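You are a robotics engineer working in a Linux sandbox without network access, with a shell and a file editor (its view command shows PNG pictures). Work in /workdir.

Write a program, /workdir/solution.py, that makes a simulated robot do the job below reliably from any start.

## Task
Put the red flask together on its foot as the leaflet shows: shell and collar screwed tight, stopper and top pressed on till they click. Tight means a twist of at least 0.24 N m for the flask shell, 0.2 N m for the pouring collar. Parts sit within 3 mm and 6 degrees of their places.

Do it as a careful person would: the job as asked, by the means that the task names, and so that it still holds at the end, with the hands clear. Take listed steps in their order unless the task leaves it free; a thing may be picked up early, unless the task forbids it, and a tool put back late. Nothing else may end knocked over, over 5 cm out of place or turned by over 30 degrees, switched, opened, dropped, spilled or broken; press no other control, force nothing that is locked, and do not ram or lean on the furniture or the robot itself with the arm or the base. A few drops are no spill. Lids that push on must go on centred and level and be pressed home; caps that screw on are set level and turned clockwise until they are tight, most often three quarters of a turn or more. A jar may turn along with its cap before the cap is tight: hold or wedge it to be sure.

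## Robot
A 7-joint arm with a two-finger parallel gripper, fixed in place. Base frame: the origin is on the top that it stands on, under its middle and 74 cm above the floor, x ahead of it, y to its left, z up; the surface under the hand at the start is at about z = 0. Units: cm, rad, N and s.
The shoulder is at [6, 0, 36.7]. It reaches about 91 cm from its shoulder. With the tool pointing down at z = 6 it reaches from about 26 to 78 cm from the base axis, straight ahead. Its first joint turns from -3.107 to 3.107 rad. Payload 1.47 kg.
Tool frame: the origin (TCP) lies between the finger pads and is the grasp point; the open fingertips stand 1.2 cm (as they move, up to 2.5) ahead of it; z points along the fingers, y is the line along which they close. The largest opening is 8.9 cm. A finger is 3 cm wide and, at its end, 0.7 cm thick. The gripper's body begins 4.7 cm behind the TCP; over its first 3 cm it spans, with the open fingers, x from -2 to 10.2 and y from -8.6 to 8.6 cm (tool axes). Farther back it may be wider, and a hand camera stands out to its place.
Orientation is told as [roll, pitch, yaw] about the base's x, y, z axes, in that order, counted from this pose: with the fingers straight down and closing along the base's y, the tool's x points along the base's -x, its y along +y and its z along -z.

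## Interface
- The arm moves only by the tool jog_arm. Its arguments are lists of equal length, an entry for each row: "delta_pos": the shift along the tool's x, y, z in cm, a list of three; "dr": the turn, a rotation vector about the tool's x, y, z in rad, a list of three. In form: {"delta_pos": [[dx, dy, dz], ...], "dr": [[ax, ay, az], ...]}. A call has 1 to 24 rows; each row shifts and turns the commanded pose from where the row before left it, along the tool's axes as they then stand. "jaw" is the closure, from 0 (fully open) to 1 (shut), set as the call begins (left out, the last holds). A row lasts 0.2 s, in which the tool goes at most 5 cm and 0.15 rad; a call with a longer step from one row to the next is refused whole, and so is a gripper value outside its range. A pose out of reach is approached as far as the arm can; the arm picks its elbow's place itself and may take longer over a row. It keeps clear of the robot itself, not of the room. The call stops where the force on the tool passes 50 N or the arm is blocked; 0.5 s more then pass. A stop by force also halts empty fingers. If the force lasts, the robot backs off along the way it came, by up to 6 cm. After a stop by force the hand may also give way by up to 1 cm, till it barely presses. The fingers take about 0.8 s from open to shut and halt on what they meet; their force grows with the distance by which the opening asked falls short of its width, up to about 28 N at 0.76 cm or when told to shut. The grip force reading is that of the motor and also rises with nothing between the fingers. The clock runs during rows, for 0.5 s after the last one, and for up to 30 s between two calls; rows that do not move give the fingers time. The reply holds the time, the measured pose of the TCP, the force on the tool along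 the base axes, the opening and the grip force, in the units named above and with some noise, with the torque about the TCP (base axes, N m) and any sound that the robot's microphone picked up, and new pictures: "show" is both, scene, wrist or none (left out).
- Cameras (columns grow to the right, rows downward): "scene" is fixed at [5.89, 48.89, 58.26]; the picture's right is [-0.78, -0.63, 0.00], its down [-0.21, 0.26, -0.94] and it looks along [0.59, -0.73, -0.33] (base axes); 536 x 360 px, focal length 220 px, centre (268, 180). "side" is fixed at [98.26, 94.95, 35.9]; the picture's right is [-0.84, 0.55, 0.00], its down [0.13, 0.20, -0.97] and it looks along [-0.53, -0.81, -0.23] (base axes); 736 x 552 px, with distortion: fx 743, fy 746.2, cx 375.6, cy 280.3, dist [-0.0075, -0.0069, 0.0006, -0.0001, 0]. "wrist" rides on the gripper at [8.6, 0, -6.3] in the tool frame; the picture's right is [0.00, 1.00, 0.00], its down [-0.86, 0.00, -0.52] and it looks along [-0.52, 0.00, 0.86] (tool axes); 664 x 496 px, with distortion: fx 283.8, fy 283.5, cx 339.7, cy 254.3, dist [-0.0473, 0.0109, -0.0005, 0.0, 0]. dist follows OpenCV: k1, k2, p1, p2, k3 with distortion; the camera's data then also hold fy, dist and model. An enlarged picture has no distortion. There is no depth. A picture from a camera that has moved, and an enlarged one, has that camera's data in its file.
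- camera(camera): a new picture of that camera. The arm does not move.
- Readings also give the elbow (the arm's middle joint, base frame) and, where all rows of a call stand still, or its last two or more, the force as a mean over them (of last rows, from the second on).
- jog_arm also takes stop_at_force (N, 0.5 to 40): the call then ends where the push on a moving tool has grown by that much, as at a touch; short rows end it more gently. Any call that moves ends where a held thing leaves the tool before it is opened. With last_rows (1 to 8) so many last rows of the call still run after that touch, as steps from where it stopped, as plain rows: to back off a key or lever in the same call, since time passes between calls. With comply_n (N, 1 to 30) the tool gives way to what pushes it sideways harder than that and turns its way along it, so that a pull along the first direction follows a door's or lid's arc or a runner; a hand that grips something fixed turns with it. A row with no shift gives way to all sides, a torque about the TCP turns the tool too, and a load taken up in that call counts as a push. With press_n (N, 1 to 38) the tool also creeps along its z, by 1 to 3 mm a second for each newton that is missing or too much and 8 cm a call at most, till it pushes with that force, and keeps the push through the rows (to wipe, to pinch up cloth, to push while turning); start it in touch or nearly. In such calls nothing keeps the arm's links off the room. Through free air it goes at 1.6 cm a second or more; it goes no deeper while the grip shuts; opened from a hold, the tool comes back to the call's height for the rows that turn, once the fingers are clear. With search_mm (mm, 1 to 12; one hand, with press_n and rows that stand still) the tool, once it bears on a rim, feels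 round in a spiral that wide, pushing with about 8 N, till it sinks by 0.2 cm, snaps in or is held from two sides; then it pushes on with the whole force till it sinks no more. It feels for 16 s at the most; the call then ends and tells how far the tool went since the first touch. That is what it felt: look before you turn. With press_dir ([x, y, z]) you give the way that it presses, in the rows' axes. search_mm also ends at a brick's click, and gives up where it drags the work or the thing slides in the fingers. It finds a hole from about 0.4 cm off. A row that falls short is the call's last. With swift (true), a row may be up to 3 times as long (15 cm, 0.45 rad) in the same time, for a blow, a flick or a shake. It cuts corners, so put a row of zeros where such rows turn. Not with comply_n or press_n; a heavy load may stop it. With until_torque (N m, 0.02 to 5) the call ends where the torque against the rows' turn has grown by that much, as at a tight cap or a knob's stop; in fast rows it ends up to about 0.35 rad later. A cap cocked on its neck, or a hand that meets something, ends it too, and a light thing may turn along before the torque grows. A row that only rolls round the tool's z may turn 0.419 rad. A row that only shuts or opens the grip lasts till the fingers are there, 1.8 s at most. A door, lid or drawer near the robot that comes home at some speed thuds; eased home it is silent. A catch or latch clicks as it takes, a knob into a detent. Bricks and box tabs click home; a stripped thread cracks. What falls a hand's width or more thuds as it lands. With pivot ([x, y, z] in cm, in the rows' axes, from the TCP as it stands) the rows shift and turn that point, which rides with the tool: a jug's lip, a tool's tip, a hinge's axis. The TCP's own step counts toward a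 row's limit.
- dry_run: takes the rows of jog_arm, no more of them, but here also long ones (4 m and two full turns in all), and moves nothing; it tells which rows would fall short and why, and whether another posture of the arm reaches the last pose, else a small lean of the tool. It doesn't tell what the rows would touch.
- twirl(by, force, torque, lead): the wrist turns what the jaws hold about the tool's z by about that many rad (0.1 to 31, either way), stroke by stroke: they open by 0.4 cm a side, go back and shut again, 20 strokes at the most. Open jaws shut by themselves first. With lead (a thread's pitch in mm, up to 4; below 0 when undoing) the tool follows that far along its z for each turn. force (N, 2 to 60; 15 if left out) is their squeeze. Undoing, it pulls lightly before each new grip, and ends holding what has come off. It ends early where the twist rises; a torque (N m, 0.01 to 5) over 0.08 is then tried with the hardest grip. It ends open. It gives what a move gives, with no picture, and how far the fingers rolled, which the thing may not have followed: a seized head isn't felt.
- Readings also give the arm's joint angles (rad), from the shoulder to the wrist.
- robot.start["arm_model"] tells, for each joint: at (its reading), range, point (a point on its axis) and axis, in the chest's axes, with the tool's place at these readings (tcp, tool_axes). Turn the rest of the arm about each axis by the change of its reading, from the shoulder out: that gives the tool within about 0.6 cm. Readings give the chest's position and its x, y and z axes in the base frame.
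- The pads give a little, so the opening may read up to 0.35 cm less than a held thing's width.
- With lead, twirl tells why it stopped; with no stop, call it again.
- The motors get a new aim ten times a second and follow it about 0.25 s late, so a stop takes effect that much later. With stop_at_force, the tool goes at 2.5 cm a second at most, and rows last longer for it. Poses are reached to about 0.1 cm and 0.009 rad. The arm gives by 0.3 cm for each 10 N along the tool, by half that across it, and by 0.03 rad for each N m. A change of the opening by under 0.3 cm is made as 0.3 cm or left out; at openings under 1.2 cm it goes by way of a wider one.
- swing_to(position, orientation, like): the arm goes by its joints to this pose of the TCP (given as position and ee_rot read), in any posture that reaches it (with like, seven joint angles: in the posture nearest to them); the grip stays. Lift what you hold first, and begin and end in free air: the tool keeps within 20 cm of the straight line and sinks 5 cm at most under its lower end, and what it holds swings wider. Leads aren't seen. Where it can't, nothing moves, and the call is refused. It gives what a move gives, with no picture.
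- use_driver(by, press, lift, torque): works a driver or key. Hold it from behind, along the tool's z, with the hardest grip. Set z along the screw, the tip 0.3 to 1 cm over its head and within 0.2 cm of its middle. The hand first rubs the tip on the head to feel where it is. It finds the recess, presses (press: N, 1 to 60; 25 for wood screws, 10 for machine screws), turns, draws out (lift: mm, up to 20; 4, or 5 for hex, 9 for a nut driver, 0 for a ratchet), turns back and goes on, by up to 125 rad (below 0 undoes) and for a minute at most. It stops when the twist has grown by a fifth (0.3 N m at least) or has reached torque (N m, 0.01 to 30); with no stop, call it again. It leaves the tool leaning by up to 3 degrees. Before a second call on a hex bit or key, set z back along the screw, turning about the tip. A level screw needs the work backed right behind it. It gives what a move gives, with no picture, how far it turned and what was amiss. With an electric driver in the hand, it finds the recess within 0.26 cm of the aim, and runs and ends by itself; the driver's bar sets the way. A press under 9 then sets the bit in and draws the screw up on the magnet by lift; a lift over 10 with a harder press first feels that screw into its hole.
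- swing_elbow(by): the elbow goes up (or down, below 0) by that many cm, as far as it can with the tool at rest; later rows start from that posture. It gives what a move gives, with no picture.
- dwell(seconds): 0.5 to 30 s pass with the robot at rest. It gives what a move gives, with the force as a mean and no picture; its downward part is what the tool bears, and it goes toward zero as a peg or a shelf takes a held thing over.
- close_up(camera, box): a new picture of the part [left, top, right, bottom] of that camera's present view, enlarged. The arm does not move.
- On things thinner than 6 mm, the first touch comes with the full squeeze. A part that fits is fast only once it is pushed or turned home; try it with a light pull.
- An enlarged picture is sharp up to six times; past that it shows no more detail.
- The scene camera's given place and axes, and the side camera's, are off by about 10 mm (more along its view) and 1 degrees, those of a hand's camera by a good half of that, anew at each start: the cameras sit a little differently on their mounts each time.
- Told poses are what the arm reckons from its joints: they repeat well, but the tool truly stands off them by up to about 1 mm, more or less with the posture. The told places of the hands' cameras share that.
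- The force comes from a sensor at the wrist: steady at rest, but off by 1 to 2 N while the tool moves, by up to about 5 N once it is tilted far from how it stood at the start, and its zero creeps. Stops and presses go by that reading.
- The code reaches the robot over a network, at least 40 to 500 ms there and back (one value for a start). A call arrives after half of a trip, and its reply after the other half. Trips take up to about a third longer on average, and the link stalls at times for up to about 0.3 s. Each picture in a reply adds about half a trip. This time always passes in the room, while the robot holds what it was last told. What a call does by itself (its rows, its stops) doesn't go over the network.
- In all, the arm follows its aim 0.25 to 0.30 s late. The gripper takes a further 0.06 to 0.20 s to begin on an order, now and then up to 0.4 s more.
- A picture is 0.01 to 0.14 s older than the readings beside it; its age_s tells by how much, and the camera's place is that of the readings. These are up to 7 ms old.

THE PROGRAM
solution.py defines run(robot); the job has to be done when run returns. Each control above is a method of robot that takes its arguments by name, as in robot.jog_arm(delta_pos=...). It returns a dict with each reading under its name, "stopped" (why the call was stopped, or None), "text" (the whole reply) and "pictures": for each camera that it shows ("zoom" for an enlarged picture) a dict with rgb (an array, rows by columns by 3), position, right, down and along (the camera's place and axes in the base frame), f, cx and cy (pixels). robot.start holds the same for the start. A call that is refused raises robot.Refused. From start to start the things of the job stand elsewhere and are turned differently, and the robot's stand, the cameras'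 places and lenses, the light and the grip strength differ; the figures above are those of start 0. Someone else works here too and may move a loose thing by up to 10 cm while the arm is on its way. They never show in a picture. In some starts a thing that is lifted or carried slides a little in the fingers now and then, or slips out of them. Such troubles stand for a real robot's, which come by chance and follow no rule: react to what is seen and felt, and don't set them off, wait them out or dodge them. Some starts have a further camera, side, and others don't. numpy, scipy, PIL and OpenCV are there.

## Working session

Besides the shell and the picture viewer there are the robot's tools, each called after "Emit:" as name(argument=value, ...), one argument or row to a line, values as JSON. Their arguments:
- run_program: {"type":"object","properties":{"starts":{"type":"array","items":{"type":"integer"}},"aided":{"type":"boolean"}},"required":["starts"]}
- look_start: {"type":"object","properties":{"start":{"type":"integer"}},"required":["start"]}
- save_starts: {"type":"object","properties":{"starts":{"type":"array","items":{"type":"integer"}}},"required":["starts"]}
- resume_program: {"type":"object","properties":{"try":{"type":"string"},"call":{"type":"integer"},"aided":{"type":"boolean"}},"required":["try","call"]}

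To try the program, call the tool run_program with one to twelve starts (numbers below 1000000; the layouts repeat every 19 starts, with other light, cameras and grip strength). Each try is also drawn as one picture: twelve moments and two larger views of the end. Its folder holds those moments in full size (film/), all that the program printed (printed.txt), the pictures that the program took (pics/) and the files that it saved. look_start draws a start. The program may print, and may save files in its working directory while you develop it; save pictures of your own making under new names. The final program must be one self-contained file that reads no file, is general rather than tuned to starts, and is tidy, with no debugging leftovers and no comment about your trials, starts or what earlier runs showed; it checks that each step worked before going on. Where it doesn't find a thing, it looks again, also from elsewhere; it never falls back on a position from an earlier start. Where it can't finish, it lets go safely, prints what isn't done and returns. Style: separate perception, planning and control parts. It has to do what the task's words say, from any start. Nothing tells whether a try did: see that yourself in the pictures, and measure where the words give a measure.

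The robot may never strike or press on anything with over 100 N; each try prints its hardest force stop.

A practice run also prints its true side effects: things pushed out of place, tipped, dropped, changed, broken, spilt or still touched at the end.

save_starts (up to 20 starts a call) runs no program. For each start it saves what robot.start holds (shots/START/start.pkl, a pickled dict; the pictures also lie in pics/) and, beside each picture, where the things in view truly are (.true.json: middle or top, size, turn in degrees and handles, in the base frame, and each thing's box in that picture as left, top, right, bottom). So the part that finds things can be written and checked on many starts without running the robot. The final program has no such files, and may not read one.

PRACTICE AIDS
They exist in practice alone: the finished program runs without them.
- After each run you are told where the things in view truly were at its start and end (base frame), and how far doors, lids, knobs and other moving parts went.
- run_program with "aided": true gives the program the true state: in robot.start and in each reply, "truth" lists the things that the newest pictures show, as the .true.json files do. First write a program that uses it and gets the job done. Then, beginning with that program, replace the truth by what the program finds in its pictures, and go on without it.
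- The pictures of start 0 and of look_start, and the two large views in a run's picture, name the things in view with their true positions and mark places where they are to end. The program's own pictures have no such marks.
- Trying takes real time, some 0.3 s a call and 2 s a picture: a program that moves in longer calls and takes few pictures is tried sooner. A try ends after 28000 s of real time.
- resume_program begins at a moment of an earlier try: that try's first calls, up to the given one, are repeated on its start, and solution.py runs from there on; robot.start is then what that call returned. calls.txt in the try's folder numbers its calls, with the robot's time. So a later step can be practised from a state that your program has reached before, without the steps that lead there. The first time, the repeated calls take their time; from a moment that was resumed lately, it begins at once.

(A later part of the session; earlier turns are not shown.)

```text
[129] twirl: t=333.2 p=[45.45, 8.22, 19.8] e=[-0.002, 0.005, 2.48] F=[-0.3, -0.2, -0.2] T=[0.01, -0.04, 0.01] w=6.36 g=0.1 j7=0.871 ['mean force: [-0.23, 0.02, -0.13]', 'fingers rolled: 14.923', 'strokes: 7', 'stopped: the twist at the wrist rose to the torque asked for']
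[149] stopper down: t=364.1 p=[45.52, 8.26, 22.01] e=[-0.003, -0.002, -0.785] F=[-0.3, -0.1, 0.6] T=[0.0, -0.01, 0.0] w=3.41 g=28.0 j7=-2.105 ["stopped in row 15: the force on the tool changed by as much as was asked; the commanded pose now lies on the row's line, as far along as the tool got"]
   PRESS [(23.47, 2.9), (23.45, 8.9), (23.43, 12.6), (23.42, 16.2), (23.33, 19.1), 'snap'] lat [-1.7 -1.4]
[177] top down: t=407.5 p=[45.52, 8.28, 21.14] e=[-0.003, -0.002, -0.786] F=[-0.4, -0.5, 0.5] T=[0.04, -0.01, 0.0] w=5.88 g=27.5 j7=-2.121 ["stopped in row 24: the force on the tool changed by as much as was asked; the commanded pose now lies on the row's line, as far along as the tool got"]
   PRESS [(24.48, 3.0), (24.46, 6.8), (24.44, 12.3), (24.42, 15.7), (24.32, 18.0), 'snap'] lat [-2.7 -2.2]
   TRUE flask top [45.5, 8.3, 19.5] 0 -135.0 [17.1, 21.9]
   TRUE flask shell [45.5, 8.3, 10.8] 0 -133.0 [3.4, 18.2]

start 13: the program ran to its end; ended at 420 s after 191 calls; force stops 0; side effects: none; picture: runs/016_start13/film.png
truly, at the start (base frame, cm): rubber cushion middle [54.0, 18.2, 3.3], turned -135.0 degrees; glass liner middle [44.4, -8.4, 9.3], turned -135.0 degrees; neck seal middle [60.7, 24.2, 3.7], turned -135.0 degrees; flask shell middle [36.6, -16.1, 9.8], turned -135.0 degrees; pouring collar middle [35.6, 0.5, 3.7], turned -135.0 degrees; flask stopper middle [29.2, -5.9, 4.2], turned -135.0 degrees; flask top middle [63.9, 13.9, 4.8], turned -135.0 degrees
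truly, at the end (base frame, cm): flask shell middle [49.1, 4.7, 10.8], turned -131.0 degrees; pouring collar middle [49.1, 4.7, 17.9], turned -129.0 degrees; flask top middle [49.1, 4.7, 19.5], turned -135.0 degrees; flask foot middle [49.1, 4.7, 3.5], turned -134.0 degrees; flask board middle [49.0, 4.7, 1.8], turned -135.0 degrees; flask leaflet middle [87.3, 6.8, 13.3], turned -135.0 degrees
] F=[-0.1, -0.2, -0.2] T=[0.02, -0.01, 0.01] w=4.45 g=0.4 j7=-2.224 ["stopped in row 20: the force on the tool changed by as much as was asked; the commanded pose now lies on the row's line, as far along as the tool got"]
   PRESS [(19.75, 1.6), (19.73, 5.7), (19.69, 9.4), (19.53, 10.7), (19.37, 11.7), (19.04, 11.1), (18.82, 11.3), (18.66, 11.7), (18.54, 14.0)] lat [-0.3  0.3]
   TRUE neck seal [49.2, 4.6, 15.9] 0 -134.0 [15.6, 16.2]
[103] shell down: t=147.4 p=[48.94, 4.91, 20.07] e=[0.0, -0.002, -0.787] F=[0.1, -0.5, 0.4] T=[-0.06, -0.04, 0.01] w=4.28 g=28.3 j7=-2.227 ["stopped in row 6: the force on the tool changed by as much as was asked; the commanded pose now lies on the row's line, as far along as the tool got"]
[106] twirl: t=225.3 p=[48.96, 4.77, 19.22] e=[-0.01, -0.011, -2.698] F=[0.0, 0.2, 0.2] T=[-0.04, 0.01, 0.02] w=6.23 g=0.0 j7=-0.333 ['mean force: [0.09, 0.27, 0.15]', 'fingers rolled: 13.456', 'strokes: 7', 'stopped: the twist at the wrist rose to the torque asked for']
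[126] collar down: t=253.6 p=[48.93, 4.79, 20.76] e=[-0.002, 0.002, -0.789] F=[-0.7, 0.5, 0.6] T=[-0.05, -0.05, 0.03] w=5.07 g=27.6 j7=-2.243 ["stopped in row 13: the force on the tool changed by as much as was asked; the commanded pose now lies on the row's line, as far along as the tool got"]
[129] twirl: t=329.4 p=[49.0, 4.72, 19.83] e=[0.005, -0.004, -2.763] F=[-0.2, 0.2, 0.1] T=[-0.02, -0.02, 0.02] w=6.4 g=0.2 j7=-0.255 ['mean force: [-0.26, 0.14, 0.02]', 'fingers rolled: 13.561', 'strokes: 7', 'stopped: the twist at the wrist rose to the torque asked for']
[150] stopper down: t=360.5 p=[48.88, 4.87, 22.03] e=[0.0, 0.0, -0.794] F=[-0.3, 0.0, 0.9] T=[-0.05, -0.04, 0.02] w=3.4 g=28.4 j7=-2.239 ["stopped in row 15: the force on the tool changed by as much as was asked; the commanded pose now lies on the row's line, as far along as the tool got"]
   PRESS [(23.46, 3.2), (23.46, 8.8), (23.45, 11.5), (23.43, 14.9), (23.36, 18.1), 'snap'] lat [-4.6  2.5]
[178] top down: t=404.0 p=[49.03, 4.78, 21.18] e=[-0.003, 0.002, -0.792] F=[-0.1, 0.2, 0.9] T=[-0.04, 0.02, 0.03] w=5.87 g=27.9 j7=-2.243 ["stopped in row 24: the force on the tool changed by as much as was asked; the commanded pose now lies on the row's line, as far along as the tool got"]
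   PRESS [(24.48, 2.7), (24.46, 8.1), (24.44, 11.5), (24.43, 14.5), (24.41, 17.2), (24.28, 20.2), 'snap'] lat [-2.2 -0.1]
   TRUE flask top [49.1, 4.7, 19.5] 0 -135.0 [17.1, 21.9]
   TRUE flask shell [49.1, 4.7, 10.8] 0 -131.0 [3.4, 18.2]

start 14: the program ran to its end; ended at 428 s after 213 calls; force stops 0; side effects: none; picture: runs/016_start14/film.png
truly, at the start (base frame, cm): rubber cushion middle [54.0, 25.2, 3.3], turned -135.0 degrees; glass liner middle [44.4, -1.3, 9.3], turned -135.0 degrees; neck seal middle [60.7, 31.2, 3.7], turned -135.0 degrees; flask shell middle [36.6, -9.1, 9.8], turned -135.0 degrees; pouring collar middle [35.6, 7.6, 3.7], turned -135.0 degrees; flask stopper middle [29.2, 1.2, 4.2], turned -135.0 degrees; flask top middle [63.9, 21.0, 4.8], turned -135.0 degrees; flask foot middle [49.0, 11.8, 3.5], turned -135.0 degrees; flask board middle [49.0, 11.8, 1.8], turned -135.0 degrees
truly, at the end (base frame, cm): flask shell middle [49.1, 11.8, 10.8], turned -134.0 degrees; pouring collar middle [49.1, 11.8, 17.9], turned 150.0 degrees; flask top middle [49.1, 11.8, 19.5], turned -103.0 degrees; flask foot middle [49.1, 11.8, 3.5], turned -134.0 degrees; flask board middle [49.0, 11.8, 1.8], turned -135.0 degrees; flask leaflet middle [86.8, 11.4, 13.3], turned -135.0 degrees
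t [-1.  -0.4]
   TRUE neck seal [49.2, 11.8, 15.9] 0 -135.0 [15.6, 16.2]
[105] shell down: t=138.4 p=[48.91, 11.79, 19.92] e=[0.002, -0.001, -0.784] F=[0.6, -0.6, 1.0] T=[0.01, -0.02, 0.01] w=4.28 g=27.7 j7=-2.063 ["stopped in row 6: the force on the tool changed by as much as was asked; the commanded pose now lies on the row's line, as far along as the tool got"]
[108] twirl: t=216.3 p=[48.98, 11.8, 19.07] e=[-0.005, 0.004, -2.543] F=[-0.4, -0.6, 0.7] T=[0.07, -0.06, 0.01] w=6.4 g=0.1 j7=-0.316 ['mean force: [-0.34, -0.56, 0.6]', 'fingers rolled: 13.736', 'strokes: 7', 'stopped: the twist at the wrist rose to the torque asked for']
[128] collar down: t=242.5 p=[49.06, 11.84, 21.15] e=[0.0, 0.0, -0.791] F=[-0.2, -0.7, 0.0] T=[0.1, -0.04, 0.02] w=5.08 g=27.4 j7=-2.068 ["stopped in row 11: the force on the tool changed by as much as was asked; the commanded pose now lies on the row's line, as far along as the tool got"]
[131] twirl: t=317.8 p=[49.0, 11.79, 19.74] e=[0.016, 0.004, 2.005] F=[0.0, -0.5, 0.3] T=[0.06, -0.02, 0.01] w=6.48 g=0.0 j7=1.417 ['mean force: [0.05, -0.48, 0.33]', 'fingers rolled: 15.097', 'strokes: 7', 'stopped: the twist at the wrist rose to the torque asked for']
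[151] stopper down: t=346.7 p=[48.99, 11.8, 22.02] e=[-0.003, 0.002, -0.791] F=[-0.2, -0.5, 0.8] T=[0.09, 0.0, 0.02] w=3.4 g=27.8 j7=-2.084 ["stopped in row 15: the force on the tool changed by as much as was asked; the commanded pose now lies on the row's line, as far along as the tool got"]
   PRESS [(23.5, 3.4), (23.48, 8.1), (23.43, 11.4), (23.36, 14.0), 'snap'] lat [-1.  -0.9]
   MOVED flask top seen at h 3.499999999999999 [63.9 21.   4.8] [63.2 27.1  4.8] 0 366.0
[179] EVENT: t=383.8 p=[55.92, 19.24, 28.13] e=[-0.005, -0.002, -0.791] F=[-0.1, -0.8, 0.1] T=[0.11, -0.02, 0.02] w=0.0 g=16.9 j7=-1.974 ['heard: thud', 'stopped in row 6: the held thing left the tool; the commanded pose is now the measured one']
   TRUE flask top [58.0, 21.7, 4.8] 0 -100.0 [2.4, 7.2]
[201] top down: t=413.8 p=[49.03, 11.83, 21.11] e=[-0.003, 0.002, -0.784] F=[-0.4, -0.7, 1.2] T=[0.12, -0.03, 0.02] w=5.88 g=27.1 j7=-2.086 ["stopped in row 24: the force on the tool changed by as much as was asked; the commanded pose now lies on the row's line, as far along as the tool got"]
   PRESS [(24.49, 2.9), (24.46, 6.2), (24.44, 11.2), (24.42, 14.2), (24.31, 15.6), 'snap'] lat [-2.8 -0.4]
   TRUE flask top [49.1, 11.8, 19.5] 0 -103.0 [17.1, 21.9]
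   TRUE flask shell [49.1, 11.8, 10.8] 0 -134.0 [3.4, 18.2]
```

```bash
cd /workdir && ls && ls dev runs shots && cat dev/ctl.py && cat dev/aided1.py
```

```text
dev
pics
runs
shots
solution.py
start0
dev:
aided1.py
base.py
ctl.py
tile.py

runs:
002_start8
003_start3
004_start3
005_start3
006_start3
007_start3
008_start3
009_start3
010_start3
011_start3
012_start3
013_start3
014_start0
014_start1
014_start2
014_start4
014_start5
014_start6
015_start0
015_start1
015_start16
016_start0
016_start1
016_start10
016_start11
016_start12
016_start13
016_start14
016_start2
016_start4
016_start7
016_start8
016_start9

shots:
0
1
10
11
12
13
14
15
16
17
18
2
3
4
5
6
7
8
9
import numpy as np, cv2, pickle
from scipy.spatial.transform import Rotation as Rot
R0=np.diag([-1.,1.,-1.])
def rot_of(e): return Rot.from_euler('xyz',e).as_matrix()@R0
def tip(w): return float(np.interp(w,[0,2,3.4,4.6,5.3,6,7.4,8.9],[2.41,2.52,2.46,2.35,2.24,2.12,1.76,1.22]))
class Arm:
    def __init__(s,robot):
        s.r=robot; s.truth={}; s.note(robot.start); s.sync(); s.n=0
    def sync(s): s.cp=s.p.copy(); s.cR=s.R.copy()
    def note(s,r):
        if 'position' in r:
            s.last=r
            s.p=np.array(r['position'],float); s.R=rot_of(r['ee_rot'])
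        for t in r.get('truth',[]): s.truth[t['name']]=t
        return r
    def log(s,tag):
        r=s.last
        extra=[l for l in r['text'].split('\n') if l.split(':')[0] not in('clock','position','ee_rot','ft_force','wrist_torque','width','gripper_force','joint angles','elbow','chest position','chest axes',"joints allow a turn about the tool's z of",'truth')]
        print(f"[{s.n}] {tag}: t={r['clock']} p={r['position']} e={r['ee_rot']} F={r['ft_force']} T={r['wrist_torque']} w={r['width']} g={r['gripper_force']} j7={r['joint angles'][6]}",extra)
    def call(s,name,**kw):
        s.n+=1
        return s.note(getattr(s.r,name)(**kw))
    def go(s,p,e=None,step=4.0,**kw):
        R=s.cR if e is None else rot_of(e)
        p=np.array(p,float); p0=s.cp.copy()
        rv=Rot.from_matrix(s.cR.T@R).as_rotvec()
        n=max(1,int(np.ceil(max(np.linalg.norm(p-s.cp)/step,np.linalg.norm(rv)/0.14))))
        d=(p-s.cp)/n; Rc=s.cR.copy(); dp=[];dr=[]
        for i in range(n):
            dp.append((Rc.T@d).tolist()); dr.append((rv/n).tolist()); Rc=Rc@Rot.from_rotvec(rv/n).as_matrix()
        s.cp=p; s.cR=R
        for i in range(0,n,24):
            k=kw if i+24>=n else {a:b for a,b in kw.items() if a!='show'}
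            r=s.call('jog_arm',delta_pos=dp[i:i+24],dr=dr[i:i+24],**k)
            if r['stopped']:
                u=d/max(np.linalg.norm(d),1e-9); s.cp=p0+u*((s.p-p0)@u); break
        return r
    def fine(s,p,e,**kw):
        p=np.array(p,float); s.go(p,e,**kw); R=rot_of(e)
        for i in range(2):
            if np.linalg.norm(p-s.p)<0.03 and np.linalg.norm(Rot.from_matrix(s.R.T@R).as_rotvec())<0.003: break
            dp=s.R.T@(p-s.p); dr=Rot.from_matrix(s.R.T@R).as_rotvec()
            s.call('jog_arm',delta_pos=[dp.tolist(),[0,0,0]],dr=[dr.tolist(),[0,0,0]])
            s.log('  fix')
    def jaw(s,w,**kw):
        return s.call('jog_arm',delta_pos=[[0,0,0]],dr=[[0,0,0]],jaw=float(np.clip(1-w/8.9,0,1)),**kw)
    def z(s,z,**kw): return s.go([s.cp[0],s.cp[1],z],**kw)
    def look(s,*names):
        s.call('camera',camera='scene'); s.call('camera',camera='side')
        for n in names:
            t=s.truth[n]; print('   TRUE',n,t['centre'],t['tilt'],t['yaw'],t['foot_top_z'])
    def zoom(s,cam,P,h):
        c=s.call('camera',camera=cam)['pictures'][cam]; u=proj(c,P)
        return s.call('close_up',camera=cam,box=[int(u[0]-h*4/3),int(u[1]-h),int(u[0]+h*4/3),int(u[1]+h)])
def proj(c,P):
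    d=np.array(P,float)-c['position']; z=d@c['along']
    x=d@c['right']/z; y=d@c['down']/z
    if 'dist' in c:
        k1,k2,p1,p2,k3=c['dist']; r2=x*x+y*y; g=1+k1*r2+k2*r2*r2+k3*r2**3
        x,y=x*g+2*p1*x*y+p2*(r2+2*x*x),y*g+p1*(r2+2*y*y)+2*p2*x*y
    return np.stack([c['cx']+c['f']*x,c['cy']+c.get('fy',c['f'])*y],-1)
import numpy as np, cv2, pickle
from scipy.spatial.transform import Rotation as Rot
R0=np.diag([-1.,1.,-1.])
def rot_of(e): return Rot.from_euler('xyz',e).as_matrix()@R0
def tip(w): return float(np.interp(w,[0,2,3.4,4.6,5.3,6,7.4,8.9],[2.41,2.52,2.46,2.35,2.24,2.12,1.76,1.22]))
class Arm:
    def __init__(s,robot):
        s.r=robot; s.truth={}; s.note(robot.start); s.sync(); s.n=0
    def sync(s): s.cp=s.p.copy(); s.cR=s.R.copy()
    def note(s,r):
        if 'position' in r:
            s.last=r
            s.p=np.array(r['position'],float); s.R=rot_of(r['ee_rot'])
        for t in r.get('truth',[]): s.truth[t['name']]=t
        return r
    def log(s,tag):
        r=s.last
        extra=[l for l in r['text'].split('\n') if l.split(':')[0] not in('clock','position','ee_rot','ft_force','wrist_torque','width','gripper_force','joint angles','elbow','chest position','chest axes',"joints allow a turn about the tool's z of",'truth')]
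        print(f"[{s.n}] {tag}: t={r['clock']} p={r['position']} e={r['ee_rot']} F={r['ft_force']} T={r['wrist_torque']} w={r['width']} g={r['gripper_force']} j7={r['joint angles'][6]}",extra)
    def call(s,name,**kw):
        s.n+=1
        return s.note(getattr(s.r,name)(**kw))
    def go(s,p,e=None,step=4.0,**kw):
        R=s.cR if e is None else rot_of(e)
        p=np.array(p,float); p0=s.cp.copy()
        rv=Rot.from_matrix(s.cR.T@R).as_rotvec()
        n=max(1,int(np.ceil(max(np.linalg.norm(p-s.cp)/step,np.linalg.norm(rv)/0.14))))
        d=(p-s.cp)/n; Rc=s.cR.copy(); dp=[];dr=[]
        for i in range(n):
            dp.append((Rc.T@d).tolist()); dr.append((rv/n).tolist()); Rc=Rc@Rot.from_rotvec(rv/n).as_matrix()
        s.cp=p; s.cR=R
        for i in range(0,n,24):
            k=kw if i+24>=n else {a:b for a,b in kw.items() if a!='show'}
            r=s.call('jog_arm',delta_pos=dp[i:i+24],dr=dr[i:i+24],**k)
            if r['stopped']:
                u=d/max(np.linalg.norm(d),1e-9); s.cp=p0+u*((s.p-p0)@u); break
        return r
    def fine(s,p,e,**kw):
        p=np.array(p,float); s.go(p,e,**kw); R=rot_of(e)
        for i in range(2):
            if np.linalg.norm(p-s.p)<0.03 and np.linalg.norm(Rot.from_matrix(s.R.T@R).as_rotvec())<0.003: break
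            dp=s.R.T@(p-s.p); dr=Rot.from_matrix(s.R.T@R).as_rotvec()
            s.call('jog_arm',delta_pos=[dp.tolist(),[0,0,0]],dr=[dr.tolist(),[0,0,0]])
            s.log('  fix')
    def jaw(s,w,**kw):
        return s.call('jog_arm',delta_pos=[[0,0,0]],dr=[[0,0,0]],jaw=float(np.clip(1-w/8.9,0,1)),**kw)
    def z(s,z,**kw): return s.go([s.cp[0],s.cp[1],z],**kw)
    def look(s,*names):
        s.call('camera',camera='scene'); s.call('camera',camera='side')
        for n in names:
            t=s.truth[n]; print('   TRUE',n,t['centre'],t['tilt'],t['yaw'],t['foot_top_z'])
    def zoom(s,cam,P,h):
        c=s.call('camera',camera=cam)['pictures'][cam]; u=proj(c,P)
        return s.call('close_up',camera=cam,box=[int(u[0]-h*4/3),int(u[1]-h),int(u[0]+h*4/3),int(u[1]+h)])
def proj(c,P):
    d=np.array(P,float)-c['position']; z=d@c['along']
    x=d@c['right']/z; y=d@c['down']/z
    if 'dist' in c:
        k1,k2,p1,p2,k3=c['dist']; r2=x*x+y*y; g=1+k1*r2+k2*r2*r2+k3*r2**3
        x,y=x*g+2*p1*x*y+p2*(r2+2*x*x),y*g+p1*(r2+2*y*y)+2*p2*x*y
    return np.stack([c['cx']+c['f']*x,c['cy']+c.get('fy',c['f'])*y],-1)
E=[0,0,-0.785]
def mf(a): return np.array(a.call('dwell',seconds=0.5)['mean force'])
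def tr(a,n):
    a.call('camera',camera='wrist'); return a.truth[n]
def inhand(a,n,tag):
    t=tr(a,n); d=np.array(t['centre'])-a.p
    if tag=='gripped': a.d0=d
    if np.linalg.norm(d-a.d0)>0.17 or t['tilt']>1 or np.linalg.norm(d[:2])>0.2: print('   HAND',n,tag,np.round(a.R.T@d,2),'moved',np.round(a.R.T@(d-a.d0),2),'tilt',t['tilt'],'w',a.last['width'],a.last['gripper_force'],a.last['clock'])
    return t
class Lost(Exception): pass
def chk(a,r,n):
    if r['stopped'] and 'left' in r['stopped'] or 'heard' in r['text']:
        a.log('EVENT'); a.sync(); a.call('dwell',seconds=1); a.look(n); raise Lost
def pick(a,n,w,dz,ws,H,F):
    for k in range(4):
        try:
            P=np.array(a.truth[n]['centre']); top=a.truth[n]['foot_top_z'][1]
            a.z(max(H,24)); a.go([P[0],P[1],max(H,24)],E); a.jaw(min(8.9,w+1.5))
            for h in (top+8,top+3.5):
                a.z(h); t=tr(a,n); Q=np.array(t['centre'])
                if np.linalg.norm(Q-P)>0.15:
                    print('   MOVED',n,'seen at h',h-top,P,Q,t['tilt'],a.last['clock']); P=Q; a.z(24); a.go([P[0],P[1],24]); a.z(h)
            if t['tilt']>10: print('TIPPED',n,t); raise SystemExit
            a.z(top-dz+tip(w),step=0.5,stop_at_force=4); t=tr(a,n)
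            if np.linalg.norm(np.array(t['centre'])-P)>0.15: print('   MOVED LATE',n,P,t); continue
            if n=='neck seal':
                f0=mf(a)
                for j in range(6):
                    a.jaw(4.41)
                    if 4.36<a.last['width']<4.46: break
                    a.jaw(5.0)
                for j in range(6):
                    fy=(mf(a)-f0)@a.R[:,1]; print('   fy %.2f'%fy,a.last['width'],a.last['gripper_force'])
                    if abs(fy)<0.15: break
                    a.go(a.cp+a.R[:,1]*np.sign(fy)*0.05)
            else: a.jaw(ws)
            inhand(a,n,'gripped')
            chk(a,a.z(a.cp[2]+0.7,step=0.15),n); t=inhand(a,n,'lifted')
            if t['centre'][2]<P[2]+0.4:
                print('   NOT LIFTED',n); a.z(a.cp[2]-0.7); a.jaw(w+1); continue
            chk(a,a.z(H,step=2),n); inhand(a,n,'up')
            chk(a,a.go([F[0],F[1],H],step=2),n); t=inhand(a,n,'over')
            d=np.array(t['centre'])-a.p
            if np.linalg.norm(d)>10: print('   LOST silently',n,t); raise Lost
            if np.linalg.norm(d[:2])>0.16: a.go([F[0]-d[0],F[1]-d[1],H])
            return
        except Lost:
            a.jaw(min(8.9,w+1.5))
    raise SystemExit
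def roll(a,ang,step=0.4,**kw):
    n=int(np.ceil(abs(ang)/step)); r=a.call('jog_arm',delta_pos=[[0,0,0]]*n,dr=[[0,0,ang/n]]*n,**kw); a.sync(); return r
def press(a,F,fmax,zmin):
    f0=np.array(a.last['ft_force']); out=[]
    for k in range(25):
        a.go([a.cp[0]+(F[0]-a.p[0])*0.8,a.cp[1]+(F[1]-a.p[1])*0.8,a.cp[2]-0.25],step=0.2)
        f=np.array(a.last['ft_force'])-f0; out.append((a.p[2],*np.round(f,1).tolist()))
        if 'heard' in a.last['text']: out.append(a.last.get('heard')); break
        if f[2]>fmax or a.p[2]<zmin: break
    print('   PRESS',[(float(o[0]),o[3]) if len(o)==4 and not isinstance(o,(str,list)) else o for o in out],'lat',np.round(f[:2],1))
def run(robot):
  try:
    a=Arm(robot)
    a.z(36); a.go([46,5,36]); roll(a,-1.8-a.last['joint angles'][6])
    a.call('swing_to',position=[46,5,36],orientation=E,like=[0.12,-0.2,0,2.2,0,1.2,-2.2]); a.sync(); print(a.last['joint angles'],a.last['clock'],a.last['position'])
    a.go([45,12,32],E,show='wrist'); a.look()
    F=np.array(a.truth['flask foot']['centre'])
    pick(a,'rubber cushion',4.6,0.6,4.3,10,F)
    a.z(6,step=0.3,stop_at_force=3);  a.jaw(5.3); a.z(10)
    pick(a,'glass liner',5.6,5.9,5.0,17,F)
    a.z(12,step=0.3,stop_at_force=4);  a.jaw(7); a.z(24)
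    pick(a,'neck seal',4.5,1.25,4.41,22,F)
    a.z(18.2,step=0.2,stop_at_force=2); a.log('seal down'); a.jaw(5.2); a.z(21); a.jaw(3.75)
    a.z(18,step=0.3,stop_at_force=2); press(a,F,30,18.55); a.z(24); a.look('neck seal')
    pick(a,'flask shell',4.6,1.6,0,34,F)
    a.z(17,step=0.5,stop_at_force=4); a.log('shell down')
    roll(a,-2.6-a.last['joint angles'][6]); r=roll(a,5.2,0.3,press_n=4,until_torque=0.15); 0
    for k in range(2):
        a.call('twirl',by=20,force=25,torque=0.35,lead=3); a.log('twirl'); a.sync()
        if 'twist' in a.last['text']: break
    a.z(26); roll(a,-2.1-a.last['joint angles'][6])
    pick(a,'pouring collar',5.3,1.7,0,24,F)
    a.z(18,step=0.3,stop_at_force=4); a.log('collar down')
    roll(a,-2.6-a.last['joint angles'][6]); r=roll(a,5.2,0.3,press_n=4,until_torque=0.15); 0
    for k in range(2):
        a.call('twirl',by=22,force=25,torque=0.3,lead=3); a.log('twirl'); a.sync()
        if 'twist' in a.last['text']: break
    a.z(26); roll(a,-2.1-a.last['joint angles'][6])
    pick(a,'flask stopper',3.4,1.5,0,26,F)
    a.z(20,step=0.3,stop_at_force=3); a.log('stopper down'); a.jaw(4.5); a.z(24.5); a.jaw(1); a.z(22,step=0.3,stop_at_force=2); press(a,F,40,20); a.z(27)
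    pick(a,'flask top',5.9,3,0,28,F)
    a.z(19,step=0.3,stop_at_force=3); a.log('top down'); a.jaw(7); a.z(25.5); a.jaw(2); a.z(22,step=0.3,stop_at_force=2); press(a,F,40,20); a.z(28); a.look('flask top','flask shell')
  except SystemExit: print('GAVE UP')
```

```bash
cd /workdir && grep -E "MOVED|HAND|EVENT|NOT LIFTED" runs/01*/printed.txt | cut -c1-220 | head -80; ls runs/016_start14; ls runs/016_start14/pics | head -80
```

```text
runs/014_start0/printed.txt:   HAND rubber cushion gripped [  9.29  22.43 -24.34] tilt 0 w 4.29 0.3
runs/014_start0/printed.txt:   HAND rubber cushion lifted [  9.31  22.39 -24.96] tilt 0 w 4.29 0.0
runs/014_start0/printed.txt:   NOT LIFTED rubber cushion
runs/014_start0/printed.txt:   HAND rubber cushion gripped [  9.27  22.43 -24.25] tilt 0 w 4.29 0.0
runs/014_start0/printed.txt:   HAND rubber cushion lifted [  9.29  22.42 -25.  ] tilt 0 w 4.29 0.0
runs/014_start0/printed.txt:   NOT LIFTED rubber cushion
runs/014_start0/printed.txt:   HAND rubber cushion gripped [  9.33  22.42 -24.3 ] tilt 0 w 4.29 0.0
runs/014_start0/printed.txt:   HAND rubber cushion lifted [  9.26  22.4  -25.  ] tilt 0 w 4.29 0.1
runs/014_start0/printed.txt:   NOT LIFTED rubber cushion
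runs/014_start0/printed.txt:   HAND rubber cushion gripped [  9.3   22.43 -24.24] tilt 0 w 4.29 0.1
runs/014_start0/printed.txt:   HAND rubber cushion lifted [  9.32  22.44 -24.99] tilt 0 w 4.29 0.0
runs/014_start0/printed.txt:   NOT LIFTED rubber cushion
runs/014_start1/printed.txt:   HAND rubber cushion gripped [ 0.    0.03 -2.63] tilt 0 w 4.37 1.2
runs/014_start1/printed.txt:   HAND rubber cushion lifted [-0.04  0.02 -2.61] tilt 0 w 4.37 1.3
runs/014_start1/printed.txt:   HAND rubber cushion up [-0.05  0.   -2.66] tilt 0 w 4.37 1.8
runs/014_start1/printed.txt:   HAND rubber cushion over [-0.05  0.   -2.61] tilt 0 w 4.37 1.2
runs/014_start1/printed.txt:   HAND glass liner gripped [ 0.02 -0.07 -3.08] tilt 1 w 5.47 16.0
runs/014_start1/printed.txt:   HAND glass liner lifted [ 0.   -0.05 -3.14] tilt 1 w 5.47 16.1
runs/014_start1/printed.txt:   HAND glass liner up [-0.01  0.02 -3.12] tilt 1 w 5.47 16.4
runs/014_start1/printed.txt:   HAND glass liner over [-0.05 -0.08 -3.09] tilt 1 w 5.47 16.0
runs/014_start1/printed.txt:   HAND neck seal gripped [ 0.59  1.19 -2.64] tilt 0 w 4.44 0.9
runs/014_start1/printed.txt:   HAND neck seal lifted [ 0.59  1.28 -3.03] tilt 0 w 4.44 0.0
runs/014_start1/printed.txt:   NOT LIFTED neck seal
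runs/014_start1/printed.txt:   MOVED LATE neck seal [60.6 38.3  3.7] {'name': 'neck seal', 'centre': [60.6, 38.4, 4.0], 'size': [4.5, 4.5, 0.6], 'yaw': -136.0, 'tilt': 10, 'foot_top_z': [3.3, 4.7]}
runs/014_start1/printed.txt:   MOVED neck seal seen at h 7.999999999999999 [60.6 38.4  4. ] [60.6 38.3  3.7] 0 120.4
runs/014_start1/printed.txt:   HAND neck seal gripped [ 0.63  1.23 -2.63] tilt 0 w 4.39 0.3
runs/014_start1/printed.txt:   HAND neck seal lifted [ 0.69  1.34 -3.09] tilt 0 w 4.39 0.1
runs/014_start1/printed.txt:   NOT LIFTED neck seal
runs/014_start1/printed.txt:   MOVED LATE neck seal [60.6 38.5  3.8] {'name': 'neck seal', 'centre': [60.7, 38.5, 4.0], 'size': [4.5, 4.5, 0.6], 'yaw': -136.0, 'tilt': 12, 'foot_top_z': [3.2, 4.8]}
runs/014_start2/printed.txt:   HAND rubber cushion gripped [-0.04  0.02 -2.62] tilt 0 w 4.36 1.7
runs/014_start2/printed.txt:   HAND rubber cushion lifted [-0.05  0.   -2.65] tilt 0 w 4.36 1.4
runs/014_start2/printed.txt:   HAND rubber cushion up [ 0.    0.06 -2.6 ] tilt 0 w 4.36 1.3
runs/014_start2/printed.txt:   HAND rubber cushion over [-0.08 -0.01 -2.64] tilt 0 w 4.36 1.5
runs/014_start2/printed.txt:   HAND glass liner gripped [-0.04 -0.08 -3.07] tilt 1 w 5.47 16.8
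runs/014_start2/printed.txt:   HAND glass liner lifted [-0.07 -0.06 -3.11] tilt 1 w 5.47 17.1
runs/014_start2/printed.txt:   HAND glass liner up [-0.08 -0.04 -3.19] tilt 1 w 5.47 16.5
runs/014_start2/printed.txt:   HAND glass liner over [-0.05 -0.02 -3.08] tilt 1 w 5.47 16.2
runs/014_start2/printed.txt:   HAND neck seal gripped [ 0.73  1.26 -2.57] tilt 0 w 4.45 0.9
runs/014_start2/printed.txt:   HAND neck seal lifted [ 0.86  1.31 -2.95] tilt 0 w 4.45 0.0
runs/014_start2/printed.txt:   NOT LIFTED neck seal
runs/014_start2/printed.txt:   MOVED LATE neck seal [60.6 38.3  3.7] {'name': 'neck seal', 'centre': [60.7, 38.3, 3.9], 'size': [4.5, 4.5, 0.6], 'yaw': -137.0, 'tilt': 5, 'foot_top_z': [3.3, 4.4]}
runs/014_start2/printed.txt:   MOVED neck seal seen at h 8.0 [60.7 38.3  3.9] [60.6 38.3  3.7] 0 85.5
runs/014_start2/printed.txt:   MOVED LATE neck seal [60.6 38.3  3.7] {'name': 'neck seal', 'centre': [60.7, 38.3, 3.9], 'size': [4.5, 4.5, 0.6], 'yaw': -137.0, 'tilt': 7, 'foot_top_z': [3.3, 4.5]}
runs/014_start2/printed.txt:   MOVED neck seal seen at h 8.0 [60.7 38.3  3.9] [60.6 38.3  3.7] 0 96.3
runs/014_start2/printed.txt:   MOVED LATE neck seal [60.6 38.3  3.7] {'name': 'neck seal', 'centre': [60.7, 38.4, 4.1], 'size': [4.5, 4.5, 0.6], 'yaw': -137.0, 'tilt': 15, 'foot_top_z': [3.2, 5.0]}
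runs/014_start4/printed.txt:   HAND rubber cushion gripped [ 12.72  11.77 -24.39] tilt 0 w 4.29 0.0
runs/014_start4/printed.txt:   HAND rubber cushion lifted [ 12.74  11.75 -25.04] tilt 0 w 4.29 0.0
runs/014_start4/printed.txt:   NOT LIFTED rubber cushion
runs/014_start4/printed.txt:   HAND rubber cushion gripped [ 12.76  11.74 -24.36] tilt 0 w 4.29 0.0
runs/014_start4/printed.txt:   HAND rubber cushion lifted [ 12.74  11.77 -25.06] tilt 0 w 4.29 0.2
runs/014_start4/printed.txt:   NOT LIFTED rubber cushion
runs/014_start4/printed.txt:   HAND rubber cushion gripped [ 12.83  11.76 -24.37] tilt 0 w 4.29 0.1
runs/014_start4/printed.txt:   HAND rubber cushion lifted [ 12.67  11.75 -25.11] tilt 0 w 4.29 0.1
runs/014_start4/printed.txt:   NOT LIFTED rubber cushion
runs/014_start4/printed.txt:   HAND rubber cushion gripped [ 12.72  11.75 -24.35] tilt 0 w 4.29 0.1
runs/014_start4/printed.txt:   HAND rubber cushion lifted [ 12.7   11.75 -25.05] tilt 0 w 4.29 0.0
runs/014_start4/printed.txt:   NOT LIFTED rubber cushion
runs/014_start5/printed.txt:   HAND rubber cushion gripped [-0.02  0.06 -2.7 ] tilt 0 w 4.38 1.6
runs/014_start5/printed.txt:   HAND rubber cushion lifted [ 0.03  0.08 -2.71] tilt 0 w 4.38 1.7
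runs/014_start5/printed.txt:   HAND rubber cushion up [ 0.02  0.1  -2.66] tilt 0 w 4.38 1.5
runs/014_start5/printed.txt:   HAND rubber cushion over [ 0.03  0.03 -2.71] tilt 0 w 4.38 1.5
runs/014_start5/printed.txt:   HAND glass liner gripped [ 0.05  0.   -3.05] tilt 0 w 5.49 17.2
runs/014_start5/printed.txt:   HAND glass liner lifted [ 0.02  0.   -3.03] tilt 0 w 5.49 16.0
runs/014_start5/printed.txt:   HAND glass liner up [ 0.08 -0.06 -3.14] tilt 0 w 5.49 17.0
runs/014_start5/printed.txt:   HAND glass liner over [ 0.06 -0.03 -3.13] tilt 0 w 5.49 16.2
runs/014_start5/printed.txt:   HAND neck seal gripped [ 0.12 -0.05 -1.41] tilt 0 w 4.44 0.3
runs/014_start5/printed.txt:   HAND neck seal lifted [ 0.13  0.05 -1.41] tilt 0 w 4.44 0.7
runs/014_start5/printed.txt:   HAND neck seal up [ 0.12  0.01 -1.41] tilt 0 w 4.44 0.4
runs/014_start5/printed.txt:   HAND neck seal over [ 0.09 -0.03 -1.42] tilt 0 w 4.44 0.5
runs/014_start5/printed.txt:   HAND flask shell gripped [ 0.11 -0.01 -8.2 ] tilt 0 w 4.27 27.9
runs/014_start5/printed.txt:   HAND flask shell lifted [ 0.13 -0.03 -8.18] tilt 0 w 4.27 27.7
runs/014_start5/printed.txt:   HAND flask shell up [ 0.12 -0.03 -8.2 ] tilt 0 w 4.27 27.9
runs/014_start5/printed.txt:   HAND flask shell over [ 0.14  0.08 -8.21] tilt 0 w 4.27 27.5
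runs/014_start5/printed.txt:   HAND pouring collar gripped [ 0.03  0.06 -1.76] tilt 0 w 5.08 27.7
runs/014_start5/printed.txt:   HAND pouring collar lifted [ 0.07  0.07 -1.78] tilt 0 w 5.08 27.6
runs/014_start5/printed.txt:   HAND pouring collar up [ 0.11  0.04 -1.81] tilt 0 w 5.08 27.8
runs/014_start5/printed.txt:   HAND pouring collar over [ 0.05  0.   -1.85] tilt 0 w 5.08 28.2
runs/014_start5/printed.txt:   HAND flask stopper gripped [ 0.08 -0.1  -2.84] tilt 0 w 3.39 28.0
runs/014_start5/printed.txt:   HAND flask stopper lifted [ 0.1  -0.09 -2.77] tilt 0 w 3.39 28.3
runs/014_start5/printed.txt:   HAND flask stopper up [ 0.11 -0.09 -2.88] tilt 0 w 3.39 27.6
calls.txt
film
film.png
pics
printed.txt
solution.py
000_scene.json
000_scene.png
000_side.json
000_side.png
000_wrist.json
000_wrist.png
006_wrist.json
006_wrist.png
007_scene.json
007_scene.png
008_side.json
008_side.png
014_wrist.json
014_wrist.png
016_wrist.json
016_wrist.png
018_wrist.json
018_wrist.png
021_wrist.json
021_wrist.png
023_wrist.json
023_wrist.png
025_wrist.json
025_wrist.png
028_wrist.json
028_wrist.png
039_wrist.json
039_wrist.png
041_wrist.json
041_wrist.png
044_wrist.json
044_wrist.png
046_wrist.json
046_wrist.png
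048_wrist.json
048_wrist.png
051_wrist.json
051_wrist.png
053_wrist.json
053_wrist.png
063_wrist.json
063_wrist.png
065_wrist.json
065_wrist.png
068_wrist.json
068_wrist.png
072_wrist.json
072_wrist.png
075_wrist.json
075_wrist.png
077_wrist.json
077_wrist.png
080_wrist.json
080_wrist.png
102_scene.json
102_scene.png
103_side.json
103_side.png
109_wrist.json
109_wrist.png
111_wrist.json
111_wrist.png
113_wrist.json
113_wrist.png
116_wrist.json
116_wrist.png
118_wrist.json
118_wrist.png
120_wrist.json
120_wrist.png
123_wrist.json
123_wrist.png
137_wrist.json
137_wrist.png
139_wrist.json
139_wrist.png
142_wrist.json
142_wrist.png
144_wrist.json
144_wrist.png
```

```bash
cd /workdir && grep -E "MOVED|HAND|EVENT|NOT LIFTED|LOST|TIPPED" runs/016*/printed.txt | cut -c10-260 | head -80
```

```text
start0/printed.txt:   HAND rubber cushion gripped [0.21 0.01 2.83] moved [0. 0. 0.] tilt 0 w 4.37 1.7 24.3
start0/printed.txt:   HAND rubber cushion up [ 0.23 -0.07  2.69] moved [ 0.02 -0.08 -0.14] tilt 0 w 4.37 1.6 28.6
start0/printed.txt:   HAND neck seal gripped [ 0.32 -0.    1.47] moved [0. 0. 0.] tilt 0 w 4.44 0.5 95.2
start0/printed.txt:   HAND neck seal lifted [ 0.28 -0.    1.44] moved [-0.04  0.   -0.03] tilt 0 w 4.44 0.5 97.7
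start0/printed.txt:   HAND neck seal up [0.27 0.03 1.46] moved [-0.05  0.04 -0.01] tilt 0 w 4.44 0.7 101.0
start1/printed.txt:   MOVED rubber cushion seen at h 3.5 [54.  32.3  3.3] [54.5 39.1  3.3] 0 21.3
start1/printed.txt:   HAND pouring collar up [ 0.01 -0.16  1.91] moved [ 0.01 -0.17  0.01] tilt 0 w 5.08 27.9 278.0
start1/printed.txt:   HAND flask top up [-0.23  0.02  1.57] moved [-0.12  0.01 -0.04] tilt 0 w 5.89 27.7 433.9
start10/printed.txt:   MOVED rubber cushion seen at h 3.5 [57.5 28.8  3.3] [51.9 25.9  3.3] 0 15.7
start10/printed.txt:   HAND glass liner over [ 0.04 -0.09  3.63] moved [0.16 0.01 0.47] tilt 1 w 5.47 18.0 55.5
start11/printed.txt:   HAND flask shell gripped [-0.24 -0.03  8.2 ] moved [0. 0. 0.] tilt 0 w 4.29 27.9 123.4
start11/printed.txt:   HAND flask shell up [-0.3   0.02  8.2 ] moved [-0.02  0.05 -0.  ] tilt 0 w 4.29 27.5 128.4
start11/printed.txt:   HAND flask shell over [-0.34 -0.02  8.17] moved [-0.07  0.01 -0.03] tilt 0 w 4.29 27.5 132.2
start11/printed.txt:   HAND flask stopper over [-0.21  0.01  2.82] moved [-0.2   0.03 -0.03] tilt 0 w 3.39 28.0 347.2
start11/printed.txt:   HAND flask top gripped [ 0.21 -0.01  1.61] moved [0. 0. 0.] tilt 0 w 5.89 28.0 379.9
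start11/printed.txt:   HAND flask top lifted [ 0.21 -0.    1.56] moved [ 0.01  0.01 -0.05] tilt 0 w 5.89 27.6 382.1
start14/printed.txt:   HAND rubber cushion over [-0.06  0.2   5.89] moved [-0.01  0.14  3.17] tilt 8 w 4.28 0.0 27.6
start14/printed.txt:   MOVED flask top seen at h 3.499999999999999 [63.9 21.   4.8] [63.2 27.1  4.8] 0 366.0
start14/printed.txt:[179] EVENT: t=383.8 p=[55.92, 19.24, 28.13] e=[-0.005, -0.002, -0.791] F=[-0.1, -0.8, 0.1] T=[0.11, -0.02, 0.02] w=0.0 g=16.9 j7=-1.974 ['heard: thud', 'stopped in row 6: the held thing left the tool; the commanded pose is now the
start2/printed.txt:   HAND rubber cushion gripped [ 0.24 -0.06  2.53] moved [0. 0. 0.] tilt 0 w 4.36 1.9 16.0
start2/printed.txt:   HAND rubber cushion over [ 0.24 -0.11  2.56] moved [-0.   -0.06  0.03] tilt 0 w 4.36 1.5 21.3
start2/printed.txt:   HAND glass liner lifted [ 0.03 -0.07  3.75] moved [-0.   -0.03  0.59] tilt 0 w 5.47 14.9 41.1
start2/printed.txt:   NOT LIFTED glass liner
start2/printed.txt:   HAND neck seal up [0.22 0.   1.39] moved [ 0.06  0.08 -0.01] tilt 0 w 4.45 0.3 84.1
start2/printed.txt:   HAND neck seal over [0.22 0.01 1.31] moved [ 0.07  0.08 -0.09] tilt 0 w 4.45 0.9 87.2
start4/printed.txt:   HAND neck seal up [-0.    0.04  1.18] moved [ 0.03 -0.04 -0.17] tilt 0 w 4.45 0.9 74.0
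start8/printed.txt:   HAND flask shell gripped [-0.26  0.02  8.21] moved [0. 0. 0.] tilt 0 w 4.28 27.8 106.8
start8/printed.txt:   HAND flask shell lifted [-0.28  0.01  8.2 ] moved [-0.01 -0.01 -0.01] tilt 0 w 4.28 27.5 108.6
start8/printed.txt:   HAND flask shell up [-0.22 -0.01  8.2 ] moved [ 0.04 -0.03 -0.01] tilt 0 w 4.28 28.0 111.8
```

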